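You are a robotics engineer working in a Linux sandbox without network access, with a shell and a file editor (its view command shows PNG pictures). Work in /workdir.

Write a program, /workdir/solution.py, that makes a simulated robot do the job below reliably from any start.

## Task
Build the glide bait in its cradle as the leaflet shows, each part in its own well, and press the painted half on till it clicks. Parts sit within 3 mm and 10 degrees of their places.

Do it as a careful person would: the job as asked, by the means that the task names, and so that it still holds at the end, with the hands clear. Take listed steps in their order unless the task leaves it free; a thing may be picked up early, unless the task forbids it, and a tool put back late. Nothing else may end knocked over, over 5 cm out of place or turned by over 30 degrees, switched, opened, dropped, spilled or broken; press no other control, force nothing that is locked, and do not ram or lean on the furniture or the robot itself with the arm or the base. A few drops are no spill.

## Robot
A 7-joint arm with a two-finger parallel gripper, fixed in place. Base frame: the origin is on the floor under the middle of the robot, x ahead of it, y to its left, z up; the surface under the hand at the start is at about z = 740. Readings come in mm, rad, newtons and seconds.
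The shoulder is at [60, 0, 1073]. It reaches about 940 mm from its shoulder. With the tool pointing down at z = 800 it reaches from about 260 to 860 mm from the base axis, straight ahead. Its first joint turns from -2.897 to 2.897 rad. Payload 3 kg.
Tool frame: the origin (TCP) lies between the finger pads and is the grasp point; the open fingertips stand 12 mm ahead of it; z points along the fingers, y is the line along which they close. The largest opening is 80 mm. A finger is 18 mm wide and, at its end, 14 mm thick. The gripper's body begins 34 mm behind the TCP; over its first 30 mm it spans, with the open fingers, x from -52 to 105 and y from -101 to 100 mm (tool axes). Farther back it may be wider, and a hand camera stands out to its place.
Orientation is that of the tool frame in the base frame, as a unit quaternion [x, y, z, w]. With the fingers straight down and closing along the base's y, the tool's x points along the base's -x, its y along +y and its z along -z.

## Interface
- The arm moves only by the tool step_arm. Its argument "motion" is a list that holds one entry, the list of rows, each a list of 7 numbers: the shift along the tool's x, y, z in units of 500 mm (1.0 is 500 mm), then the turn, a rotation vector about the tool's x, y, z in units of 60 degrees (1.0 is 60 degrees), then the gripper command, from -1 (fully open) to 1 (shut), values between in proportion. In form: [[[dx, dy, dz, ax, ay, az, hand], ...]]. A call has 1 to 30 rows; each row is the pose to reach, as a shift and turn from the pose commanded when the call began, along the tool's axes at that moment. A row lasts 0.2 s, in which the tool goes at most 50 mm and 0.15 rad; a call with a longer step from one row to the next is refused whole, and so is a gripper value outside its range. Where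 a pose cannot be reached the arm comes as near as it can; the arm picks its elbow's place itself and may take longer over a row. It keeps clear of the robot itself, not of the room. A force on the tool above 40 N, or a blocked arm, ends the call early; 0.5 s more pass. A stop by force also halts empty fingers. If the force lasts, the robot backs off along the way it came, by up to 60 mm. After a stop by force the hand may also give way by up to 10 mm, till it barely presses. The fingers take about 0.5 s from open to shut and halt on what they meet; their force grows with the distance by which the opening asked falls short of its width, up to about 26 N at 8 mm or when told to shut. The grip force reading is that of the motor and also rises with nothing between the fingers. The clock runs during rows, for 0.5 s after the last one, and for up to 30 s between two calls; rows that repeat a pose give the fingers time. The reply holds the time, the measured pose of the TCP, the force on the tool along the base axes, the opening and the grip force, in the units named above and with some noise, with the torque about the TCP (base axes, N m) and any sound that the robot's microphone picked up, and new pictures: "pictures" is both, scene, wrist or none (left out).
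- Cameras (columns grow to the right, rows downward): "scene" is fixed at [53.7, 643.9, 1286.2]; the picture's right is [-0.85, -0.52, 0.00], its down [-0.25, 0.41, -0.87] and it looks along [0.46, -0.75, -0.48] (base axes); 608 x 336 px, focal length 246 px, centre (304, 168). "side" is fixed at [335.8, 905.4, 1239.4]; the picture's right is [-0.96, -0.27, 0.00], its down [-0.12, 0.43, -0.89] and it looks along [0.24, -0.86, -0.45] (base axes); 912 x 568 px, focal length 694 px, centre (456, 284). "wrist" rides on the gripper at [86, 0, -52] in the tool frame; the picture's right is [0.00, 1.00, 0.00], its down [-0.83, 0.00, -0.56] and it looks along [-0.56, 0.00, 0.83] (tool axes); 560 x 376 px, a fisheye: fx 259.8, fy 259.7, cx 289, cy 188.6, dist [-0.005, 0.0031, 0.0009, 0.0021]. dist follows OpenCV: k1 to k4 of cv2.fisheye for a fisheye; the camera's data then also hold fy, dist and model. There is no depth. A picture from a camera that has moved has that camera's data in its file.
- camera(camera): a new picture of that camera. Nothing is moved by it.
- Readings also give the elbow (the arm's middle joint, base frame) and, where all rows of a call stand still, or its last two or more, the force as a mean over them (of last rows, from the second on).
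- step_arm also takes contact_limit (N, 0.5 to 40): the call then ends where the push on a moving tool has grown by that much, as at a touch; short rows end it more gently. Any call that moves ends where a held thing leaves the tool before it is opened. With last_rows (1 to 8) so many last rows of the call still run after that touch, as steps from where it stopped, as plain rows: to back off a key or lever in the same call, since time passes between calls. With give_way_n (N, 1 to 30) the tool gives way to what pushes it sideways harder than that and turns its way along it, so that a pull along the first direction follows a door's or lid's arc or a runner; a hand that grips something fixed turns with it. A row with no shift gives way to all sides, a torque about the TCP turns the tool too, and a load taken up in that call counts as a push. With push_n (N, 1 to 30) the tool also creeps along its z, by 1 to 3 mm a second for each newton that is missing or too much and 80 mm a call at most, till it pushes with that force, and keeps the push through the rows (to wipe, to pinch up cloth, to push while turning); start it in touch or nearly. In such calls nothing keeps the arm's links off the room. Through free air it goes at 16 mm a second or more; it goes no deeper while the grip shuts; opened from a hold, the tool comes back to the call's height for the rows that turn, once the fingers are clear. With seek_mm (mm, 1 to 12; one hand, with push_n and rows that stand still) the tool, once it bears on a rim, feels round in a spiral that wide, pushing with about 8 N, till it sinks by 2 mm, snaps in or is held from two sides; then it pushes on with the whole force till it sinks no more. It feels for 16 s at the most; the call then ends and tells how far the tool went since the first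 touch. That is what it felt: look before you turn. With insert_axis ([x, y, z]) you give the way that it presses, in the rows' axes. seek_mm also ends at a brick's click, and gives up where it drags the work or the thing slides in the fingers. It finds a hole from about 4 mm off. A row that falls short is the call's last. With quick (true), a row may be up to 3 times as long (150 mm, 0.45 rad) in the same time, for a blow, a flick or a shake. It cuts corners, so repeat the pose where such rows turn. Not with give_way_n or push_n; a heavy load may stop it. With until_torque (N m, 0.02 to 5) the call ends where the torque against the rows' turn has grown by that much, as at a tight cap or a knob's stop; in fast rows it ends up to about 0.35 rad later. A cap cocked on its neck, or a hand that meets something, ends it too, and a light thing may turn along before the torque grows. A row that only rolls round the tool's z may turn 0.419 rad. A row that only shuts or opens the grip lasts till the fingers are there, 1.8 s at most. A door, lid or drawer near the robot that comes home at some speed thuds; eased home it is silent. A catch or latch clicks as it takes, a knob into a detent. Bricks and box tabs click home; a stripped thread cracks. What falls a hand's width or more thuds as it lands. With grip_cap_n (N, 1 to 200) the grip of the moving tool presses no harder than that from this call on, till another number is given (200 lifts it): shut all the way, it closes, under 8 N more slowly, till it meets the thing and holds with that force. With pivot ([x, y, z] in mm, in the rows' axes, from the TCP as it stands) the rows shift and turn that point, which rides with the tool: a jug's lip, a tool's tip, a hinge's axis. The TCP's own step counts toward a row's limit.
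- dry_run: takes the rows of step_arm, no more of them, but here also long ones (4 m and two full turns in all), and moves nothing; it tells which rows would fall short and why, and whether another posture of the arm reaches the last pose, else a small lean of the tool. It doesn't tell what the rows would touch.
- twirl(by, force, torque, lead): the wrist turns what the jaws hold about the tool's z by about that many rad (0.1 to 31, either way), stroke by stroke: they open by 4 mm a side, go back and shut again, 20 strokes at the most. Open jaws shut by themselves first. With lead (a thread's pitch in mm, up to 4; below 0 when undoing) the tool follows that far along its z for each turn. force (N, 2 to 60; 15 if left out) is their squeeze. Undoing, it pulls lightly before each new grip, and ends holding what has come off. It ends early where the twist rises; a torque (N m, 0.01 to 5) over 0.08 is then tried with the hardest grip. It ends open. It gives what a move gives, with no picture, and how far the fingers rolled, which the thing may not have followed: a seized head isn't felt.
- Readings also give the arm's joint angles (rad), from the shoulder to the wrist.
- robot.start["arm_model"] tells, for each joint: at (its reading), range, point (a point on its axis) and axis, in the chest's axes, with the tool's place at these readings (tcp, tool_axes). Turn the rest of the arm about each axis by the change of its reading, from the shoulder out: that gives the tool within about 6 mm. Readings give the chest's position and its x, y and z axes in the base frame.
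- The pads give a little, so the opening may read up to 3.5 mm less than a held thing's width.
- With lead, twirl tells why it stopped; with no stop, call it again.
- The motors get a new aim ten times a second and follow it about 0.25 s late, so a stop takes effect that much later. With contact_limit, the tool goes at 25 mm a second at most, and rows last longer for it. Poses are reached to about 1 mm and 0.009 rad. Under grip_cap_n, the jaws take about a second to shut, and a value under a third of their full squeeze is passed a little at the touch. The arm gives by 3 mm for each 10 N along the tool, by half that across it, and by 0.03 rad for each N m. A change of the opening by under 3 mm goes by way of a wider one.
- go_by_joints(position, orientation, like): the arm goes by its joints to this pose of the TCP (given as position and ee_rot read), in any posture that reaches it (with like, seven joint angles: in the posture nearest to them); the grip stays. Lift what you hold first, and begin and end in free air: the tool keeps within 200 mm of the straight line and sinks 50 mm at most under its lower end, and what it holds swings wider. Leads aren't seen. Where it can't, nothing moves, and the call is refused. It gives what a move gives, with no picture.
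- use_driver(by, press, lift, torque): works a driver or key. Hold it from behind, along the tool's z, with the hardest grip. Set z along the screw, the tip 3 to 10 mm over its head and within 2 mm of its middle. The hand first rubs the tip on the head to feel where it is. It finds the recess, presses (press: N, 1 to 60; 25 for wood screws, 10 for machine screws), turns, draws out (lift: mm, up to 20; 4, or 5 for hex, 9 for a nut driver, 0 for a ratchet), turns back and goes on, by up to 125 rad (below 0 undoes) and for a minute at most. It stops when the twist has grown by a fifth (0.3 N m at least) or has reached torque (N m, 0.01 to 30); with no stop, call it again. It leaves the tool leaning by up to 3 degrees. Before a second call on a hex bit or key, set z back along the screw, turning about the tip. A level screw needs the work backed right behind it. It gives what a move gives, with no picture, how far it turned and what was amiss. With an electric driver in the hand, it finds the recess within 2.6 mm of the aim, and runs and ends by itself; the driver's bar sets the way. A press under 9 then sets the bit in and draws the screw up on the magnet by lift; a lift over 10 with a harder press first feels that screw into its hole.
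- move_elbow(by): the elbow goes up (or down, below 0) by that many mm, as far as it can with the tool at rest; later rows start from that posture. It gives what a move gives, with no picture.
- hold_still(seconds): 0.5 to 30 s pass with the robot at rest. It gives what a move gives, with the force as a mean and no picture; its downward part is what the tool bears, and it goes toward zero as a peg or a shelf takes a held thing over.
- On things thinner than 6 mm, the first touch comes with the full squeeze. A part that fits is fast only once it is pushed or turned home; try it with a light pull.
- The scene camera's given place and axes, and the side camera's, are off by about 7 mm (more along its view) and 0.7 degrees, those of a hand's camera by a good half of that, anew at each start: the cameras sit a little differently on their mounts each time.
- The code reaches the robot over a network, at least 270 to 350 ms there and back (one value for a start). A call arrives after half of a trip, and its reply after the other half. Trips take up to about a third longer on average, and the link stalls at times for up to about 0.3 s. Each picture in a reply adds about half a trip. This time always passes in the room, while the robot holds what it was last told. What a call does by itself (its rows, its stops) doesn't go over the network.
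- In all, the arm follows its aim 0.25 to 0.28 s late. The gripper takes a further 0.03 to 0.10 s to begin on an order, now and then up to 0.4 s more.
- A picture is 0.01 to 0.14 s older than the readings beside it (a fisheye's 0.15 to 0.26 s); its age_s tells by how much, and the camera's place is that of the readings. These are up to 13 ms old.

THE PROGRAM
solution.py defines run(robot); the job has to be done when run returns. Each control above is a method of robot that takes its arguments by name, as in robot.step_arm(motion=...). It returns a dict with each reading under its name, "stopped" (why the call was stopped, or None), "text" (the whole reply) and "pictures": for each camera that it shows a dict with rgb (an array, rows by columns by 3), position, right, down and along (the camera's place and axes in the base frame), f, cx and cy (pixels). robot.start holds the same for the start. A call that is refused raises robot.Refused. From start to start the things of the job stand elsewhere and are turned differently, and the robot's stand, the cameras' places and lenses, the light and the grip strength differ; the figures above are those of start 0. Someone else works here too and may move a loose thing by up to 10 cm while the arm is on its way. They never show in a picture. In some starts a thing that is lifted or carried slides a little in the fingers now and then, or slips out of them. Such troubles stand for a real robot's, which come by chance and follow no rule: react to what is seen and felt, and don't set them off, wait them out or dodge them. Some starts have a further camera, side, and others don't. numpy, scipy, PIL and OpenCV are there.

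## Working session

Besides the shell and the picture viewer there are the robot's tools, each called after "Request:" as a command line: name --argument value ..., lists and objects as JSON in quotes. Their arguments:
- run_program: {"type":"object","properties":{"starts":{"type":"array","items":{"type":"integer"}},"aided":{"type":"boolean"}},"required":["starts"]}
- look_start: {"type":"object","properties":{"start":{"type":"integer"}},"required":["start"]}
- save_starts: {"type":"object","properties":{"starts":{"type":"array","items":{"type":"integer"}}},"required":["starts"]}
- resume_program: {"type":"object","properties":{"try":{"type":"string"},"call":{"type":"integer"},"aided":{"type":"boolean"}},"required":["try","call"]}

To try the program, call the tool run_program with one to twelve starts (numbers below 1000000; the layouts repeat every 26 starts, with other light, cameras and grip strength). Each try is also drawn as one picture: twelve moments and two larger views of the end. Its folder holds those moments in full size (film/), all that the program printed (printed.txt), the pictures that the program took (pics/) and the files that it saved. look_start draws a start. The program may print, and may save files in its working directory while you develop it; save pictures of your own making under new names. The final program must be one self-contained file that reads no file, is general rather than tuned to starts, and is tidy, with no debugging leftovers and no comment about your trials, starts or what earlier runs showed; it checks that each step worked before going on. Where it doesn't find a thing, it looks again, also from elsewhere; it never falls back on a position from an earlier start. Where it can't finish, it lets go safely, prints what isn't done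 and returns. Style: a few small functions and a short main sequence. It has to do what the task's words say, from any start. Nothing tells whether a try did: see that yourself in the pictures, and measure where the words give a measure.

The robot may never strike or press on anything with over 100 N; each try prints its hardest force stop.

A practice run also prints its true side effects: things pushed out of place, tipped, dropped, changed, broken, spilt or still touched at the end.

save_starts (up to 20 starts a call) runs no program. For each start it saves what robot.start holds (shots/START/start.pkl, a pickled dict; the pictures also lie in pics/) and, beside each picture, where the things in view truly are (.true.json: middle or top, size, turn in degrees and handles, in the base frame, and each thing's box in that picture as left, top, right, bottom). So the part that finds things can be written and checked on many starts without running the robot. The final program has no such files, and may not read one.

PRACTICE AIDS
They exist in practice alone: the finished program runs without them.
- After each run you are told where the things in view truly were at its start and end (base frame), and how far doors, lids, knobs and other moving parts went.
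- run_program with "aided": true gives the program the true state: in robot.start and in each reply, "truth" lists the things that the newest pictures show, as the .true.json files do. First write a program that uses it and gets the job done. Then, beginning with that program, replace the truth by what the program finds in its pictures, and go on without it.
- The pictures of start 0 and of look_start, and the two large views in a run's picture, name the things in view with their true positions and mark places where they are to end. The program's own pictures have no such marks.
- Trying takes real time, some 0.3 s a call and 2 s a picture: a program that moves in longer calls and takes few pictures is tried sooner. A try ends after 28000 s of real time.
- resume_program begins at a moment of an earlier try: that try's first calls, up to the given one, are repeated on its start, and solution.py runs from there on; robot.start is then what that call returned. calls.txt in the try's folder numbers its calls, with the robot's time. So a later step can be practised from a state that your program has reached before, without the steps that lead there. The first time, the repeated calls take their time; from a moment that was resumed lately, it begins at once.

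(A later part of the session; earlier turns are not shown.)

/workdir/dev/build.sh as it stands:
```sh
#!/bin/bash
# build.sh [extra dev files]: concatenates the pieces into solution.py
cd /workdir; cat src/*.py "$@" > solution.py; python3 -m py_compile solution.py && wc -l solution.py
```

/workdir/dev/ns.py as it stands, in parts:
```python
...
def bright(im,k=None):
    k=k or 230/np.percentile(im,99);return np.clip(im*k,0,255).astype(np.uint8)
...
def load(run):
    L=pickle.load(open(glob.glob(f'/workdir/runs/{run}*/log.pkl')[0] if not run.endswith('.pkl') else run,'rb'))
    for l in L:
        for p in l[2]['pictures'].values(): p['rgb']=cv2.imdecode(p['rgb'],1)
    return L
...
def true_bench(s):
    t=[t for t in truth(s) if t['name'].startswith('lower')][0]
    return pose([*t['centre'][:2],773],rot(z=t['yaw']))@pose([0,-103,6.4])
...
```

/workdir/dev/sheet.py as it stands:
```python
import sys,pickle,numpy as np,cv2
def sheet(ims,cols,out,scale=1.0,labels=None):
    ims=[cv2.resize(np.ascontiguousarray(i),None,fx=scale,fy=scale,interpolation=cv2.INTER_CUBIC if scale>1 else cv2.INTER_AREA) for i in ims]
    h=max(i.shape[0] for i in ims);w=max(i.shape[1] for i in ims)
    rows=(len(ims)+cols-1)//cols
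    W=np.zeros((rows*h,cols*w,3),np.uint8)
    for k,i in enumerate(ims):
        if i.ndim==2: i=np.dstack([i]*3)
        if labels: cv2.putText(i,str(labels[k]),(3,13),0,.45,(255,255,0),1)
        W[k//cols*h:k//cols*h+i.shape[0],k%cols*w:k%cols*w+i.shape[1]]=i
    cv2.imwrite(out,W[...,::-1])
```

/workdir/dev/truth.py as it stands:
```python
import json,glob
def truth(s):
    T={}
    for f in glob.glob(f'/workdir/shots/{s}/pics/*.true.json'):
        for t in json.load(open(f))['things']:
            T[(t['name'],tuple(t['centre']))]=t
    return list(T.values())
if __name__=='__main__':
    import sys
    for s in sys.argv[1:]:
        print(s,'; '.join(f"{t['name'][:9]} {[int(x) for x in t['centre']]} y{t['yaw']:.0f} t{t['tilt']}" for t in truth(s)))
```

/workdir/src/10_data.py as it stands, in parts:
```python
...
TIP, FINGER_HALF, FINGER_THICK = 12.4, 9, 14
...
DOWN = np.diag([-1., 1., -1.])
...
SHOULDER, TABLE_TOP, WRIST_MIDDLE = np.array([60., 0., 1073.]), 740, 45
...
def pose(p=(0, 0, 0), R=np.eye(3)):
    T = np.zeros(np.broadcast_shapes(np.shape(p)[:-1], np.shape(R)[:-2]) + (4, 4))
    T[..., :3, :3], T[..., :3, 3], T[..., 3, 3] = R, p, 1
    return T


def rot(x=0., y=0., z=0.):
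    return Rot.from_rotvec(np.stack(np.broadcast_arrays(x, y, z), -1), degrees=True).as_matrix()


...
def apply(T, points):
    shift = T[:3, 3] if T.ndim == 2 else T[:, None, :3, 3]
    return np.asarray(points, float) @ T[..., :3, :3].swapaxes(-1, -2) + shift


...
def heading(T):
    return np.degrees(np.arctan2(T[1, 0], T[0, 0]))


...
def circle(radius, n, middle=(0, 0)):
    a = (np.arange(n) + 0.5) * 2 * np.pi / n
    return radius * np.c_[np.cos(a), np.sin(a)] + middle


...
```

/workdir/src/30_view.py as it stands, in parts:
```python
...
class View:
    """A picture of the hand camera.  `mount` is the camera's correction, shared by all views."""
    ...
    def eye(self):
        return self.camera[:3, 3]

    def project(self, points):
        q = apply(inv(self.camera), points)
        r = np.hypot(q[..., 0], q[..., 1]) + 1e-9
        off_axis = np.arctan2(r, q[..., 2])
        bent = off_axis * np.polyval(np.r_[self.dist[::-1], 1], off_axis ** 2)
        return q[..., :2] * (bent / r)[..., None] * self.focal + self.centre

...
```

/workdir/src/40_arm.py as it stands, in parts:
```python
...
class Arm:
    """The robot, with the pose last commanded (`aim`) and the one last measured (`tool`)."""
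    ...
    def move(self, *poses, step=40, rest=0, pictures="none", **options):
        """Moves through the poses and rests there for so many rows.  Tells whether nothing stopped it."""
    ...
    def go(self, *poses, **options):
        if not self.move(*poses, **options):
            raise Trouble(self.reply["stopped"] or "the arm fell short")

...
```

```bash
cd /workdir && cat > /tmp/t.py <<'E'
exec(open('/workdir/dev/ns.py').read())
cases=[(1,287,282),(1,486,113),(1,-361,-25),(5,463,218),(6,198,247),(10,457,167),(11,173,253),(13,455,165),(14,226,228),(16,401,215),(18,458,176),(21,241,259),(24,235,270),(25,231,242),(25,-412,177),(20,-399,180),(8,-375,166),(4,-377,156)]
ims=[];lab=[]
for s,x,y in cases:
    B=true_bench(s);S=pickle.load(open(f'shots/{s}/start.pkl','rb'))['pictures'];P=apply(B,(x,y,-30));best=None
    for c,p in S.items():
        A=np.array([p['right'],p['down'],p['along']]);q=A@(P-p['position'])
        if q[2]<50: continue
        if c=='wrist': v=View(p,pose(p['position']),80,np.eye(4));uv=v.project(P)
        else: uv=q[:2]/q[2]*p['f']+(p['cx'],p['cy'])
        sc=p['f']/norm(q)
        if 10<uv[0]<p['rgb'].shape[1]-10 and 10<uv[1]<p['rgb'].shape[0]-(130 if c=='wrist' else 10) and (best is None or sc>best[0]): best=(sc,uv,p['rgb'],c)
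    sc,uv,rgb,c=best;k=1.25/sc;M=np.array([[k,0,150-k*uv[0]],[0,k,150-k*uv[1]]]);im=bright(cv2.warpAffine(rgb,M,(300,300),flags=cv2.INTER_CUBIC));cv2.circle(im,(150,150),28,(0,255,255),1)
    ims.append(im);lab.append(f'{s} {x},{y} r{norm(P[:2]-SHOULDER[:2]):.0f} {c}')
sheet(ims,6,'/tmp/a.png',1,lab)
E
python3 /tmp/t.py
```

```text
(no output)
```

View /tmp/a.png

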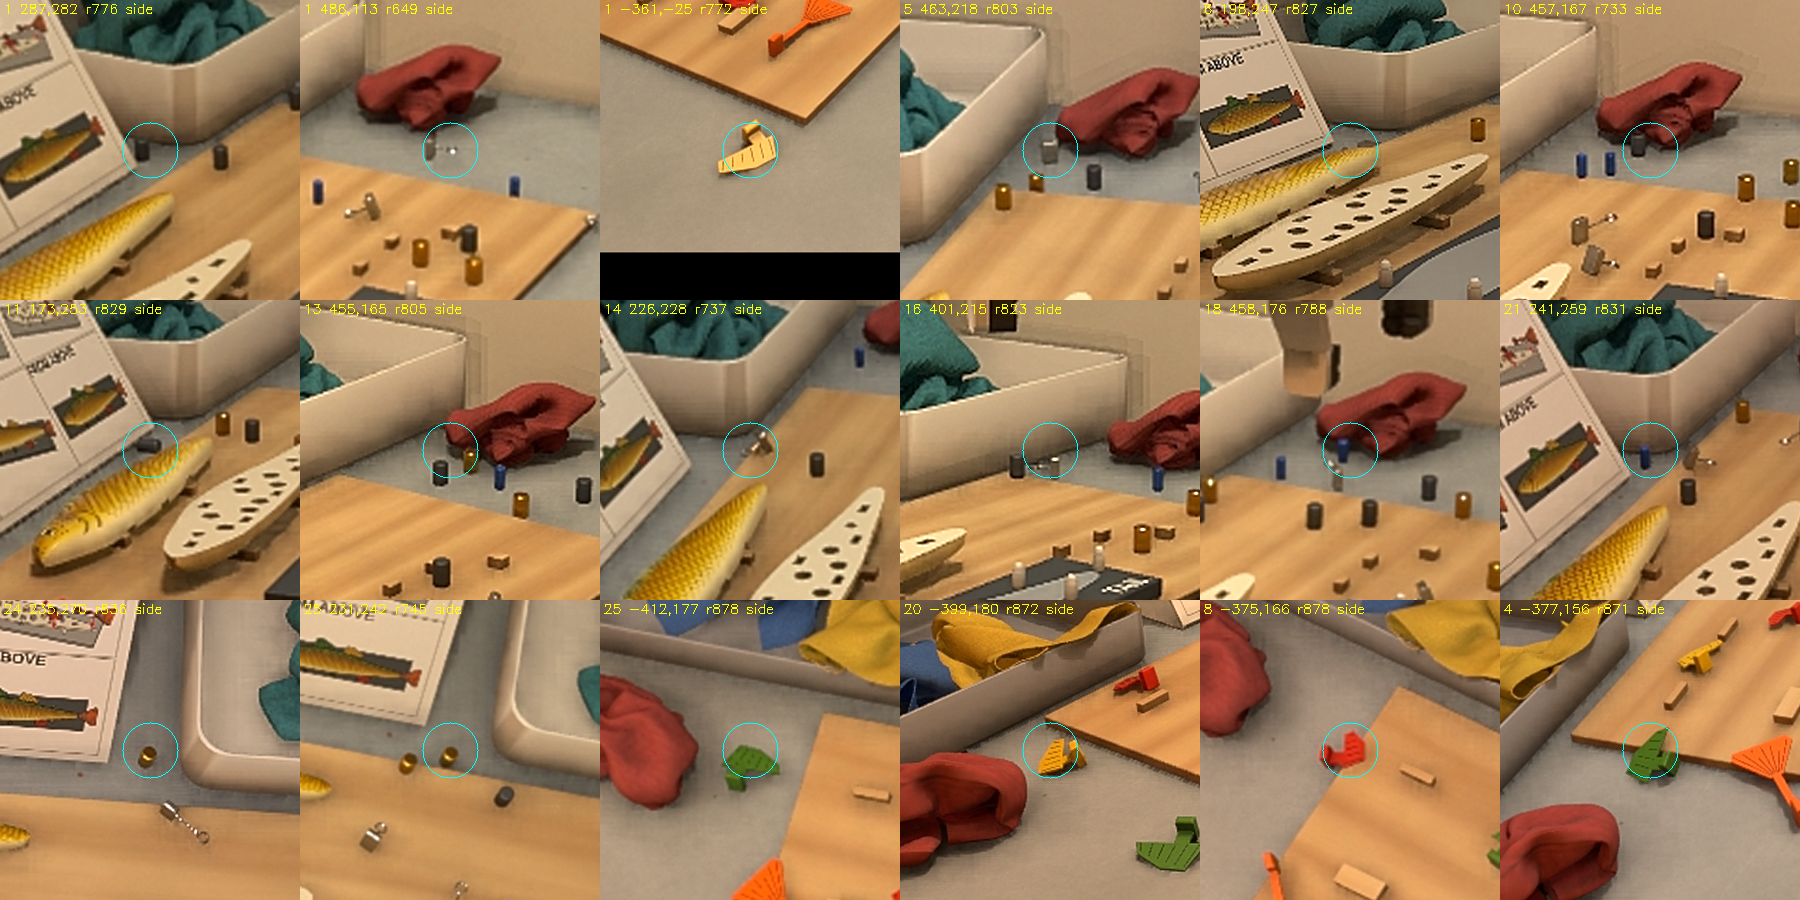

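```bash
cd /workdir && cat > dev/probe.py <<'E'
def run(robot):
    arm = Arm(robot)
    t = [t for t in robot.start['truth'] if t['name'].startswith('lower')][0]
    B = pose([*t['centre'][:2], 773], rot(z=t['yaw'])) @ pose([-0.35, -102, 6.4])
    arm.grip = 0
    def at(x, y, z, yaw=0, lean=0):
        return B @ pose((x, y, z), rot(x=lean) @ rot(z=90 + yaw) @ DOWN) @ pose((0, 0, -TIP))
    def probe(tag, a, b, yaw=0, lean=0, high=75):
        top = max(high, a[2])
        arm.go(at(a[0], a[1], top, yaw, lean)); arm.go(at(*a, yaw, lean))
        ok = arm.move(at(*b, yaw, lean), step=4, contact_limit=2)
        tip = apply(inv(B) @ arm.tool, (0, 0, TIP))
        print(tag, 'free' if ok else 'touch', tip, arm.reply['ft_force'], '' if ok else str(arm.reply['stopped'])[:40])
        arm.go(at(*a, yaw, lean)); arm.go(at(a[0], a[1], top, yaw, lean))
    arm.go(at(400, 100, 150))
    probe('cloth edge', (468, 170, 25), (468, 170, -34), 90)
    probe('cloth mid', (500, 175, 25), (500, 175, -34), 90)
    probe('cloth side', (430, 170, -25), (480, 170, -25), 90)
    probe('bin rim', (400, 252, 60), (400, 252, 0))
    probe('bin front low', (400, 215, 5), (400, 255, 5), 0, 20)
    probe('bin corner', (255, 262, 60), (255, 262, 0), 0, 20)
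    probe('leaflet', (150, 235, 20), (150, 300, 20), 0, 20)
    probe('leaflet foot', (150, 240, -28), (150, 275, -28), 0, 25)
    arm.go(at(0, 150, 100))
    probe('tray rim', (-300, 252, 50), (-300, 252, -15), 0, 20)
    arm.go(at(-300, 100, 100))
E
dev/build.sh dev/probe.py dev/rec.py; python3 - <<'E'
exec(open('/workdir/dev/ns.py').read())
for s in range(26):
    B=true_bench(s);print(s,np.round(apply(inv(B),SHOULDER)[:2]),round(heading(B)),end=' | ')
E
```

```text
969 solution.py
0 [  49. -498.] -90 | 1 [ 253. -493.] -90 | 2 [  91. -565.] -45 | 3 [  99. -498.] -90 | 4 [ 199. -498.] -90 | 5 [  99. -498.] -90 | 6 [  42. -565.] -45 | 7 [  99. -498.] -90 | 8 [ 199. -498.] -90 | 9 [  91. -565.] -45 | 10 [ 149. -498.] -90 | 11 [  42. -565.] -45 | 12 [  42. -565.] -45 | 13 [  -1. -498.] -90 | 14 [  99. -498.] -90 | 15 [ 199. -498.] -90 | 16 [ 141. -566.] -45 | 17 [  99. -548.] -90 | 18 [  49. -498.] -90 | 19 [ -51. -498.] -90 | 20 [ 149. -498.] -90 | 21 [ 141. -566.] -45 | 22 [  49. -498.] -90 | 23 [ 141. -566.] -45 | 24 [ 192. -565.] -45 | 25 [ 149. -498.] -90 | 
```

```bash
cd /workdir && ls -la . src dev runs && cat dev/build.sh dev/probe.py dev/rec.py
```

```text
.:
total 92
drwxr-xr-x  9 agent agent  4096 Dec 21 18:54 .
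drwxr-xr-x 22 root  root   4096 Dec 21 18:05 ..
drwxr-xr-x  2 agent agent  4096 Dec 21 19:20 __pycache__
drwxr-xr-x  3 agent agent  4096 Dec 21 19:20 dev
drwxr-xr-x  2 agent agent  4096 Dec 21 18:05 pics
drwxr-xr-x 11 agent agent  4096 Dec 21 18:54 runs
drwxr-xr-x 28 agent agent  4096 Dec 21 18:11 shots
-rw-r--r--  1 agent agent 48550 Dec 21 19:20 solution.py
drwxr-xr-x  2 agent agent  4096 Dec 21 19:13 src
drwxr-xr-x  3 agent agent  4096 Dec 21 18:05 start0
-rw-r--r--  1 agent agent   681 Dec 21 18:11 truthsum.py
-rw-r--r--  1 agent agent  1020 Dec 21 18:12 truthsum2.py

dev:
total 96
drwxr-xr-x 3 agent agent 4096 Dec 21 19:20 .
drwxr-xr-x 9 agent agent 4096 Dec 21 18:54 ..
-rw-r--r-- 1 agent agent 1993 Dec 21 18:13 base.py
-rw-r--r-- 1 agent agent 2140 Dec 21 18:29 base2.py
-rwxr-xr-x 1 agent agent  184 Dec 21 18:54 build.sh
-rw-r--r-- 1 agent agent  794 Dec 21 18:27 c3.py
drwxr-xr-x 2 agent agent 4096 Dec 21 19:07 cache
-rw-r--r-- 1 agent agent 1831 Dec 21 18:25 cam.py
-rw-r--r-- 1 agent agent  990 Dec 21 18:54 collect1.py
-rw-r--r-- 1 agent agent 1598 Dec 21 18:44 fins.py
-rw-r--r-- 1 agent agent 1717 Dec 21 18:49 model.py
-rw-r--r-- 1 agent agent 2417 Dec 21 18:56 ns.py
-rw-r--r-- 1 agent agent 9568 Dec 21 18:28 outline.npy
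-rw-r--r-- 1 agent agent  792 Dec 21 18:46 planes.pkl
-rw-r--r-- 1 agent agent 2792 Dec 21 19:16 plantest.py
-rw-r--r-- 1 agent agent 1451 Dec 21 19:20 probe.py
-rw-r--r-- 1 agent agent 1242 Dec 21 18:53 rec.py
-rw-r--r-- 1 agent agent 2214 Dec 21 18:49 res3.pkl
-rw-r--r-- 1 agent agent  620 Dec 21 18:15 sheet.py
-rw-r--r-- 1 agent agent  420 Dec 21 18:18 truth.py
-rw-r--r-- 1 agent agent 3184 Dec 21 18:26 wells.py
-rw-r--r-- 1 agent agent  827 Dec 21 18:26 wells3.pkl

runs:
total 44
drwxr-xr-x 11 agent agent 4096 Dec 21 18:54 .
drwxr-xr-x  9 agent agent 4096 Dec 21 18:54 ..
drwxr-xr-x  4 agent agent 4096 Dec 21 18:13 003_start0
drwxr-xr-x  4 agent agent 4096 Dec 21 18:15 004_start0
drwxr-xr-x  4 agent agent 4096 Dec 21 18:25 005_start3
drwxr-xr-x  4 agent agent 4096 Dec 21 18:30 006_start3
drwxr-xr-x  4 agent agent 4096 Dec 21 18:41 007_start3
drwxr-xr-x  4 agent agent 4096 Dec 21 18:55 008_start0
drwxr-xr-x  4 agent agent 4096 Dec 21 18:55 008_start12
drwxr-xr-x  4 agent agent 4096 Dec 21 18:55 008_start19
drwxr-xr-x  4 agent agent 4096 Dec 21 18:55 008_start9

src:
total 68
drwxr-xr-x 2 agent agent 4096 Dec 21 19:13 .
drwxr-xr-x 9 agent agent 4096 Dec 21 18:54 ..
-rw-r--r-- 1 agent agent 7671 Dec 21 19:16 10_data.py
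-rw-r--r-- 1 agent agent 4301 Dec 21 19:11 20_shape.py
-rw-r--r-- 1 agent agent 6476 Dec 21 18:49 30_view.py
-rw-r--r-- 1 agent agent 6489 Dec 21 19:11 32_find.py
-rw-r--r-- 1 agent agent 4900 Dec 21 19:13 40_arm.py
-rw-r--r-- 1 agent agent 7071 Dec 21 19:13 50_bench.py
-rw-r--r-- 1 agent agent 8949 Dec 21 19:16 60_plan.py
#!/bin/bash
# build.sh [extra dev files]: concatenates the pieces into solution.py
cd /workdir; cat src/*.py "$@" > solution.py; python3 -m py_compile solution.py && wc -l solution.py
def run(robot):
    arm = Arm(robot)
    t = [t for t in robot.start['truth'] if t['name'].startswith('lower')][0]
    B = pose([*t['centre'][:2], 773], rot(z=t['yaw'])) @ pose([-0.35, -102, 6.4])
    arm.grip = 0
    def at(x, y, z, yaw=0, lean=0):
        return B @ pose((x, y, z), rot(x=lean) @ rot(z=90 + yaw) @ DOWN) @ pose((0, 0, -TIP))
    def probe(tag, a, b, yaw=0, lean=0, high=75):
        top = max(high, a[2])
        arm.go(at(a[0], a[1], top, yaw, lean)); arm.go(at(*a, yaw, lean))
        ok = arm.move(at(*b, yaw, lean), step=4, contact_limit=2)
        tip = apply(inv(B) @ arm.tool, (0, 0, TIP))
        print(tag, 'free' if ok else 'touch', tip, arm.reply['ft_force'], '' if ok else str(arm.reply['stopped'])[:40])
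        arm.go(at(*a, yaw, lean)); arm.go(at(a[0], a[1], top, yaw, lean))
    arm.go(at(400, 100, 150))
    probe('cloth edge', (468, 170, 25), (468, 170, -34), 90)
    probe('cloth mid', (500, 175, 25), (500, 175, -34), 90)
    probe('cloth side', (430, 170, -25), (480, 170, -25), 90)
    probe('bin rim', (400, 252, 60), (400, 252, 0))
    probe('bin front low', (400, 215, 5), (400, 255, 5), 0, 20)
    probe('bin corner', (255, 262, 60), (255, 262, 0), 0, 20)
    probe('leaflet', (150, 235, 20), (150, 300, 20), 0, 20)
    probe('leaflet foot', (150, 240, -28), (150, 275, -28), 0, 25)
    arm.go(at(0, 150, 100))
    probe('tray rim', (-300, 252, 50), (-300, 252, -15), 0, 20)
    arm.go(at(-300, 100, 100))


# ================================================================= development only
import pickle as _pk, traceback as _tb, time as _tm
np.set_printoptions(suppress=True, linewidth=170, precision=1)
class _Rec:
    def __init__(s, robot):
        s._r, s.Refused, s.start, s.log, s.tag = robot, robot.Refused, robot.start, [], ''
        s._keep('start', {}, robot.start)
    def _keep(s, name, kw, rep):
        r = dict(rep); r['pictures'] = {}
        for c, p in (rep.get('pictures') or {}).items():
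            if c == 'wrist':
                p = dict(p); p['rgb'] = cv2.imencode('.png', p['rgb'])[1]; r['pictures'][c] = p
        s.log.append((name, kw, r, s.tag))
    def __getattr__(s, name):
        def call(**kw):
            rep = getattr(s._r, name)(**kw); s._keep(name, kw, rep); return rep
        return call
_run = run
def run(robot):
    global _ROBOT
    r = _ROBOT = _Rec(robot); t = _tm.process_time(); w = _tm.time()
    try: _run(r)
    except Exception: print(_tb.format_exc()[-1500:])
    _pk.dump(r.log, open('log.pkl', 'wb'))
    print('calls', len(r.log) - 1, 'pictures', sum(1 for l in r.log if l[2]['pictures']), 'cpu %.0f wall %.0f' % (_tm.process_time() - t, _tm.time() - w), 'sim', r.log[-1][2].get('t'))
```

```bash
cd /workdir && cat src/10_data.py src/20_shape.py
```

```text
"""Builds the glide bait in its cradle.

The hand camera is calibrated on the wells of the lower half.  Every part is then found in a survey, located by
fitting its edges in several close pictures, stood up first if it lies, checked in the fingers, set into its well
and checked again.  Lengths are in mm, angles in degrees; a pose is a 4 x 4 matrix.
"""
from functools import cache, cached_property

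import cv2
import numpy as np
from numpy.linalg import inv, norm
from scipy.ndimage import median_filter
from scipy.spatial.transform import Rotation as Rot

# ------------------------------------------------------------------------------------------------- the kit
# Bait frame: on the lower half's flat face, x to the tail, y to the back.  A part's frame lies in its peg's middle.
LEAFLET = [("weight", -80, -13), ("weight", -40, -15), ("weight", -20, -15), ("weight", 20, -14),
           ("rattle", -60, 5), ("rattle", 0, 5), ("rattle", 40, -2), ("dowel", -98, -1), ("dowel", 80, -4),
           ("hanger", -60, -20), ("hanger", 0, -20), ("tie", -118, -4),
           ("green fin", -40, 17), ("yellow fin", 20, 14), ("red fin", 60, -14), ("tail fin", 108.4, -5)]
OUTLINE = np.array([
    (-144.8, -4), (-143.8, -6.2), (-141, -8.7), (-132, -13.5), (-115, -20.8), (-96, -26.6), (-87, -28.2),
    (-56, -29.8), (-29, -30.1), (-2, -29.5), (25, -28.2), (39, -26.5), (72, -21.6), (100, -18.4), (130, -14),
    (140.5, -11.2), (144.2, -8.3), (145.5, -4.4), (144.2, -0.7), (139.4, 2.1), (127, 4.2), (105, 6.9), (73, 11.9),
    (61, 14.4), (33, 21.2), (16, 24.1), (0, 26), (-19, 27.6), (-34, 28.1), (-49, 27.2), (-70, 23.8), (-93, 19.6),
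    (-112, 15.4), (-123, 12.5), (-130, 9.8), (-137, 5.5), (-141, 2), (-144.2, -1.8)])
RADII = {"weight": 6, "rattle": 6, "dowel": 4}
WIRES = {"hanger": ((0, -3), (0, -17.6)), "tie": ((-6, 0), (-33.4, 0))}      # the wire's root, the eye's middle
PLATES = {
    "green fin": [(5, 3), (5, 12.2), (29.7, 12), (26, 20.5), (8.2, 32.4), (-7, 34), (-15.6, 13), (-5, 12.5), (-5, 3)],
    "yellow fin": [(5, 3), (5, 10.5), (31.6, 6.4), (35.1, 14.1), (13.2, 27), (-2.2, 28.9), (-9.7, 12.7), (-5, 12),
                   (-5, 3)],
    "red fin": [(-5, -3), (-5, -12.6), (-8.6, -13.4), (0.3, -29.3), (13.9, -26.4), (23.4, -15.1), (19.5, -9.5),
                (5, -11.3), (5, -3)],
    "tail fin": [(6, -3), (40, -3), (40, -5), (70, -23.7), (76.5, -21.3), (76.5, 21.3), (70, 23.7), (40, 5), (40, 3),
                 (6, 3)]}
PLATE_Z, WIRE_Z, WIRE_R, EYE_R, CHAMFER, HALF_THICK = (0.2, 1.8), 0.3, 0.75, 3.7, 1.1, 16
COLOURS = {"cradle": (105, 105, 105), "lower half": (185, 165, 125), "painted half": (165, 120, 15)}
# A tint is the logarithm of red and of blue over green, with the table as grey; a hue is its direction.
TINTS = {"weight": (0.05, -0.1), "hanger": (0.1, -0.17), "tie": (0.1, -0.17), "dowel": (-0.15, 0.25),
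         "rattle": (0.35, -0.95)}
HUES = {"red fin": (-32, 10), "tail fin": (-65, -32), "yellow fin": (-93, -65), "green fin": (-150, -93)}
# The directions in a part that point up when it rests on level ground, if it does not stand upright.
RESTS = {"weight": [(1, 0, 0)], "rattle": [(1, 0, 0)], "dowel": [(1, 0, 0)],
         "hanger": [(0, 0.39, 0.92), (1, 0, 0), (0, -1, 0)], "tie": [(0.26, 0, 0.97), (0, 1, 0)],
         "green fin": [(-0.03, -0.28, 0.96), (0, -0.22, -0.98)], "yellow fin": [(-0.1, -0.3, 0.95), (0, -0.25, -0.97)],
         "red fin": [(-0.15, 0.29, 0.94), (-0.12, 0.23, -0.96)], "tail fin": [(-0.13, 0, 0.99), (-0.1, 0, -0.99)]}

# Bench frame: the bait frame of a lower half that sits in the cradle.  Boxes are (x0, x1, y0, y1, top).
TABLE_Z, BOARD_Z, CRADLE_Z = -39.4, -30.4, -16
BOARD, CRADLE = (-368, 368, -47, 229, BOARD_Z), (-160, 160, -43.5, 36.5, CRADLE_Z)
BLOCKS = [(-328, -294, 166, 174, -21), (-232, -204, 166, 174, -21), (-321, -286, 68, 84, -21),
          (-225, -210, 63, 72, -21), (196, 206, 55, 63, -21), (244, 254, 55, 63, -21), (277, 287, 23, 34, -21),
          (46, 55, 73, 130, -22.4), (-74, -65, 73, 130, -22.4), (46, 55, 163, 222, -22.4), (-74, -65, 163, 222, -22.4)]
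BACKDROP = [(-600, -232, 244, 460, 18), (250, 590, 244, 460, 35), (588, 620, -300, 460, 900)]      # two bins, a wall
POSTS = [(-148.6, -3.7), (-89, 24), (-88.5, -32.5), (89.5, 13.5), (90, -24), (149.3, -3.7)]
LEAFLET_X, LEAFLET_Y, LEAFLET_SLOPE, CLOTH_TOP = 222, 251, 2.0, 0
MAP_X, MAP_Y = np.arange(-600., 620), np.arange(-300., 460)

# Tool frame.
TIP, FINGER_HALF, FINGER_THICK = 12.4, 9, 14
HAND_BOXES = [((-24, -101, -62), (24, 101, -34)), ((-34, -103, -104), (34, 103, -62)),
              ((-52, -40, -104), (-24, 40, -45)), ((50, -24, -100), (95, 24, -48)), ((95, -24, -100), (110, 24, -63)),
              ((-55, -55, -290), (55, 55, -104))]
CAMERA_AT, CAMERA_AXES = np.array([86.5, 0, -52.8]), np.array([(0, 1, 0), (-0.83, 0, -0.558), (-0.558, 0, 0.83)]).T
DOWN = np.diag([-1., 1., -1.])

# Base frame.
SHOULDER, TABLE_TOP, WRIST_MIDDLE = np.array([60., 0., 1073.]), 740, 45
UP = np.array([0., 0., 1.])


class Trouble(Exception):
    """A step did not work out."""


# ------------------------------------------------------------------------------------------------- geometry
def pose(p=(0, 0, 0), R=np.eye(3)):
    T = np.zeros(np.broadcast_shapes(np.shape(p)[:-1], np.shape(R)[:-2]) + (4, 4))
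    T[..., :3, :3], T[..., :3, 3], T[..., 3, 3] = R, p, 1
    return T


def rot(x=0., y=0., z=0.):
    return Rot.from_rotvec(np.stack(np.broadcast_arrays(x, y, z), -1), degrees=True).as_matrix()


def rotvec(R):
    return Rot.from_matrix(R[..., :3, :3]).as_rotvec(degrees=True)


def apply(T, points):
    shift = T[:3, 3] if T.ndim == 2 else T[:, None, :3, 3]
    return np.asarray(points, float) @ T[..., :3, :3].swapaxes(-1, -2) + shift


def unit(v):
    return v / (norm(v, axis=-1, keepdims=True) + 1e-12)


def angle(a, b):
    return np.degrees(np.arccos(np.clip(np.sum(unit(a) * unit(b), -1), -1, 1)))


def swing(a, b):
    """The shortest turn that takes direction a to direction b."""
    axis = np.cross(a, b)
    return rot(*(unit(axis if norm(axis) > 1e-9 else np.cross(a, [0.6, 0.8, 0])) * angle(a, b)))


def heading(T):
    return np.degrees(np.arctan2(T[1, 0], T[0, 0]))


def raised(T, by):
    return pose(by * UP) @ T


def at_height(xy, z):
    xy = np.asarray(xy, float)
    return np.concatenate([xy, np.full(xy.shape[:-1] + (1,), float(z))], -1)


def circle(radius, n, middle=(0, 0)):
    a = (np.arange(n) + 0.5) * 2 * np.pi / n
    return radius * np.c_[np.cos(a), np.sin(a)] + middle


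def rectangle(x0, x1, y0, y1):
    return np.array([(x0, y0), (x1, y0), (x1, y1), (x0, y1)], float)


def grid(*ranges):
    return np.stack(np.meshgrid(*ranges, indexing="ij"), -1).reshape(-1, len(ranges))


def box_points(low, high, step):
    """Points on the surface of a box."""
    points = grid(*[np.linspace(a, b, int(np.ceil((b - a) / step)) + 1) for a, b in zip(low, high)])
    return points[(np.isclose(points, low) | np.isclose(points, high)).any(1)]


def behind_box(points, eye, low, high):
    """Which points the box hides from the eye."""
    way = eye - points + 1e-9
    t0, t1 = (np.asarray(low) - points) / way, (np.asarray(high) - points) / way
    return np.maximum(np.minimum(t0, t1).max(1), 0) < np.minimum(np.maximum(t0, t1).min(1), 1)


def inside(polygon, xy):
    a, b = polygon[:, None], np.roll(polygon, -1, 0)[:, None]
    spans = (a[..., 1] > xy[:, 1]) != (b[..., 1] > xy[:, 1])
    cross = a[..., 0] + (xy[:, 1] - a[..., 1]) * (b[..., 0] - a[..., 0]) / (b[..., 1] - a[..., 1] + 1e-12)
    return (spans & (xy[:, 0] < cross)).sum(0) % 2 == 1



SPHERE = Rot.create_group("I").apply(unit(np.array([0.1, 0.37, 1])))      # sixty directions all round


# ------------------------------------------------------------------------------------------------- shapes
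class Shape:
    """A thing as points on its edges.  Each row: point, tangent, the two faces' normals, tube radius, length and
    whether the edge counts only where it is the outline."""

    def __init__(self, step):
        self.step, self.rows, self.core, self.plate = step, np.zeros((0, 15)), None, None

    def line(self, a, b, face=UP, other=UP, radius=0., rim=False):
        length = norm(b - a)
        n = max(1, round(length / self.step))
        rest = np.r_[(b - a) / length, face, other, radius, length / n, rim]
        self.rows = np.vstack([self.rows] + [np.r_[a + (b - a) * (k + 0.5) / n, rest] for k in range(n)])

    def loop(self, xy, z, slopes=(90, 90), rim=False, closed=True):
        """A level edge round an anticlockwise polygon, between faces whose normals rise by the given slopes."""
        points = at_height(xy, z)
        for a, b in zip(points if closed else points[:-1], np.roll(points, -1, 0)):
            out = unit(np.cross(b - a, UP))
            self.line(a, b, *[out * np.cos(s) + UP * np.sin(s) for s in np.radians(slopes)], rim=rim)

    def tube(self, points, radius):
        for a, b in zip(points[:-1], points[1:]):
            self.line(a, b, radius=radius)
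            self.line(a, b, radius=-radius)

    @property
    def points(self):
        return self.rows[:, :3]

    def edges(self, T, eye):
        """Points, tangents and seen lengths of the edges that show from the eye when the thing stands at T."""
        eye = apply(inv(T), eye)
        P, tangent, face, other, (radius, length, rim) = (*np.split(self.rows[:, :12], 4, 1), self.rows[:, 12:].T)
        ray = unit(eye - P)
        across = np.cross(tangent, ray)
        P = P + radius[:, None] * unit(across)
        a, b = np.sum(face * ray, 1) > 0, np.sum(other * ray, 1) > 0
        shows = (radius != 0) | np.where(rim > 0, a != b, a | b)
        if self.core is not None:
            shows &= ~behind_box(P, eye, -self.core, self.core)
        if self.plate is not None:
            reach = (np.mean(PLATE_Z) - P[:, 2]) / ray[:, 2]
            shows &= (reach * abs(ray[:, 2]) < 1) | ~inside(self.plate, (P + ray * reach[:, None])[:, :2])
        return apply(T, P[shows]), tangent[shows] @ T[:3, :3].T, (length * norm(across, axis=1))[shows]


def part_shape(kind):
    shape, c = Shape(1.6), CHAMFER
    if kind in RADII:
        r = RADII[kind]
        outer, inner = circle(r, 4 * r), circle(r - c, 4 * r)
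        shape.tube(np.array([(0, 0, c - 9.), (0, 0, 9 - c)]), r)
    else:
        outer, inner = rectangle(-6, 6, -3, 3), rectangle(c - 6, 6 - c, c - 3, 3 - c)
        shape.core = np.array([5.7, 2.7, 9 - c])
        for x, y in outer:
            shape.line(np.array([x, y, c - 9]), np.array([x, y, 9 - c]), (np.sign(x), 0, 0), (0, np.sign(y), 0))
    for end in (1, -1):
        shape.loop(inner, end * 9, (end * 90, end * 45))
        shape.loop(outer, end * (9 - c), (end * 45, 0))
    if kind in WIRES:
        root, middle = np.array(WIRES[kind], float)
        shape.tube(at_height([root, middle + unit(root - middle) * (EYE_R + WIRE_R)], WIRE_Z), WIRE_R)
        shape.tube(at_height(circle(EYE_R, 14, middle)[np.arange(15) % 14], WIRE_Z), WIRE_R)
    if kind in PLATES:
        shape.plate = np.array(PLATES[kind], float)
        for z, slope in zip(PLATE_Z, (-90, 90)):
            shape.loop(shape.plate, z, (slope, 0), rim=True, closed=False)
    return shape


def well_outline(kind, x, y):
    return circle(RADII[kind] + 0.3, 20, (x, y)) if kind in RADII else rectangle(x - 6.3, x + 6.3, y - 3.3, y + 3.3)


def face_shape(wells):
    """The lower half's face with the given wells open."""
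    shape = Shape(2.5)
    shape.loop(OUTLINE, 0)
    for well in wells:
        shape.loop(well_outline(*well), 0)
    return shape


def cradle_shape():
    shape = Shape(4)
    shape.loop(OUTLINE, CRADLE_Z)
    shape.loop(rectangle(*CRADLE[:4]), CRADLE_Z, (90, 0), rim=True)
    return shape


def dome_shape():
    shape = Shape(2.5)
    shape.loop(OUTLINE, 2)
    return shape


SHAPES = {kind: part_shape(kind) for kind, _, _ in LEAFLET}
SHAPES.update({"cradle": cradle_shape(), "lower half": face_shape(LEAFLET), "painted half": dome_shape()})
```

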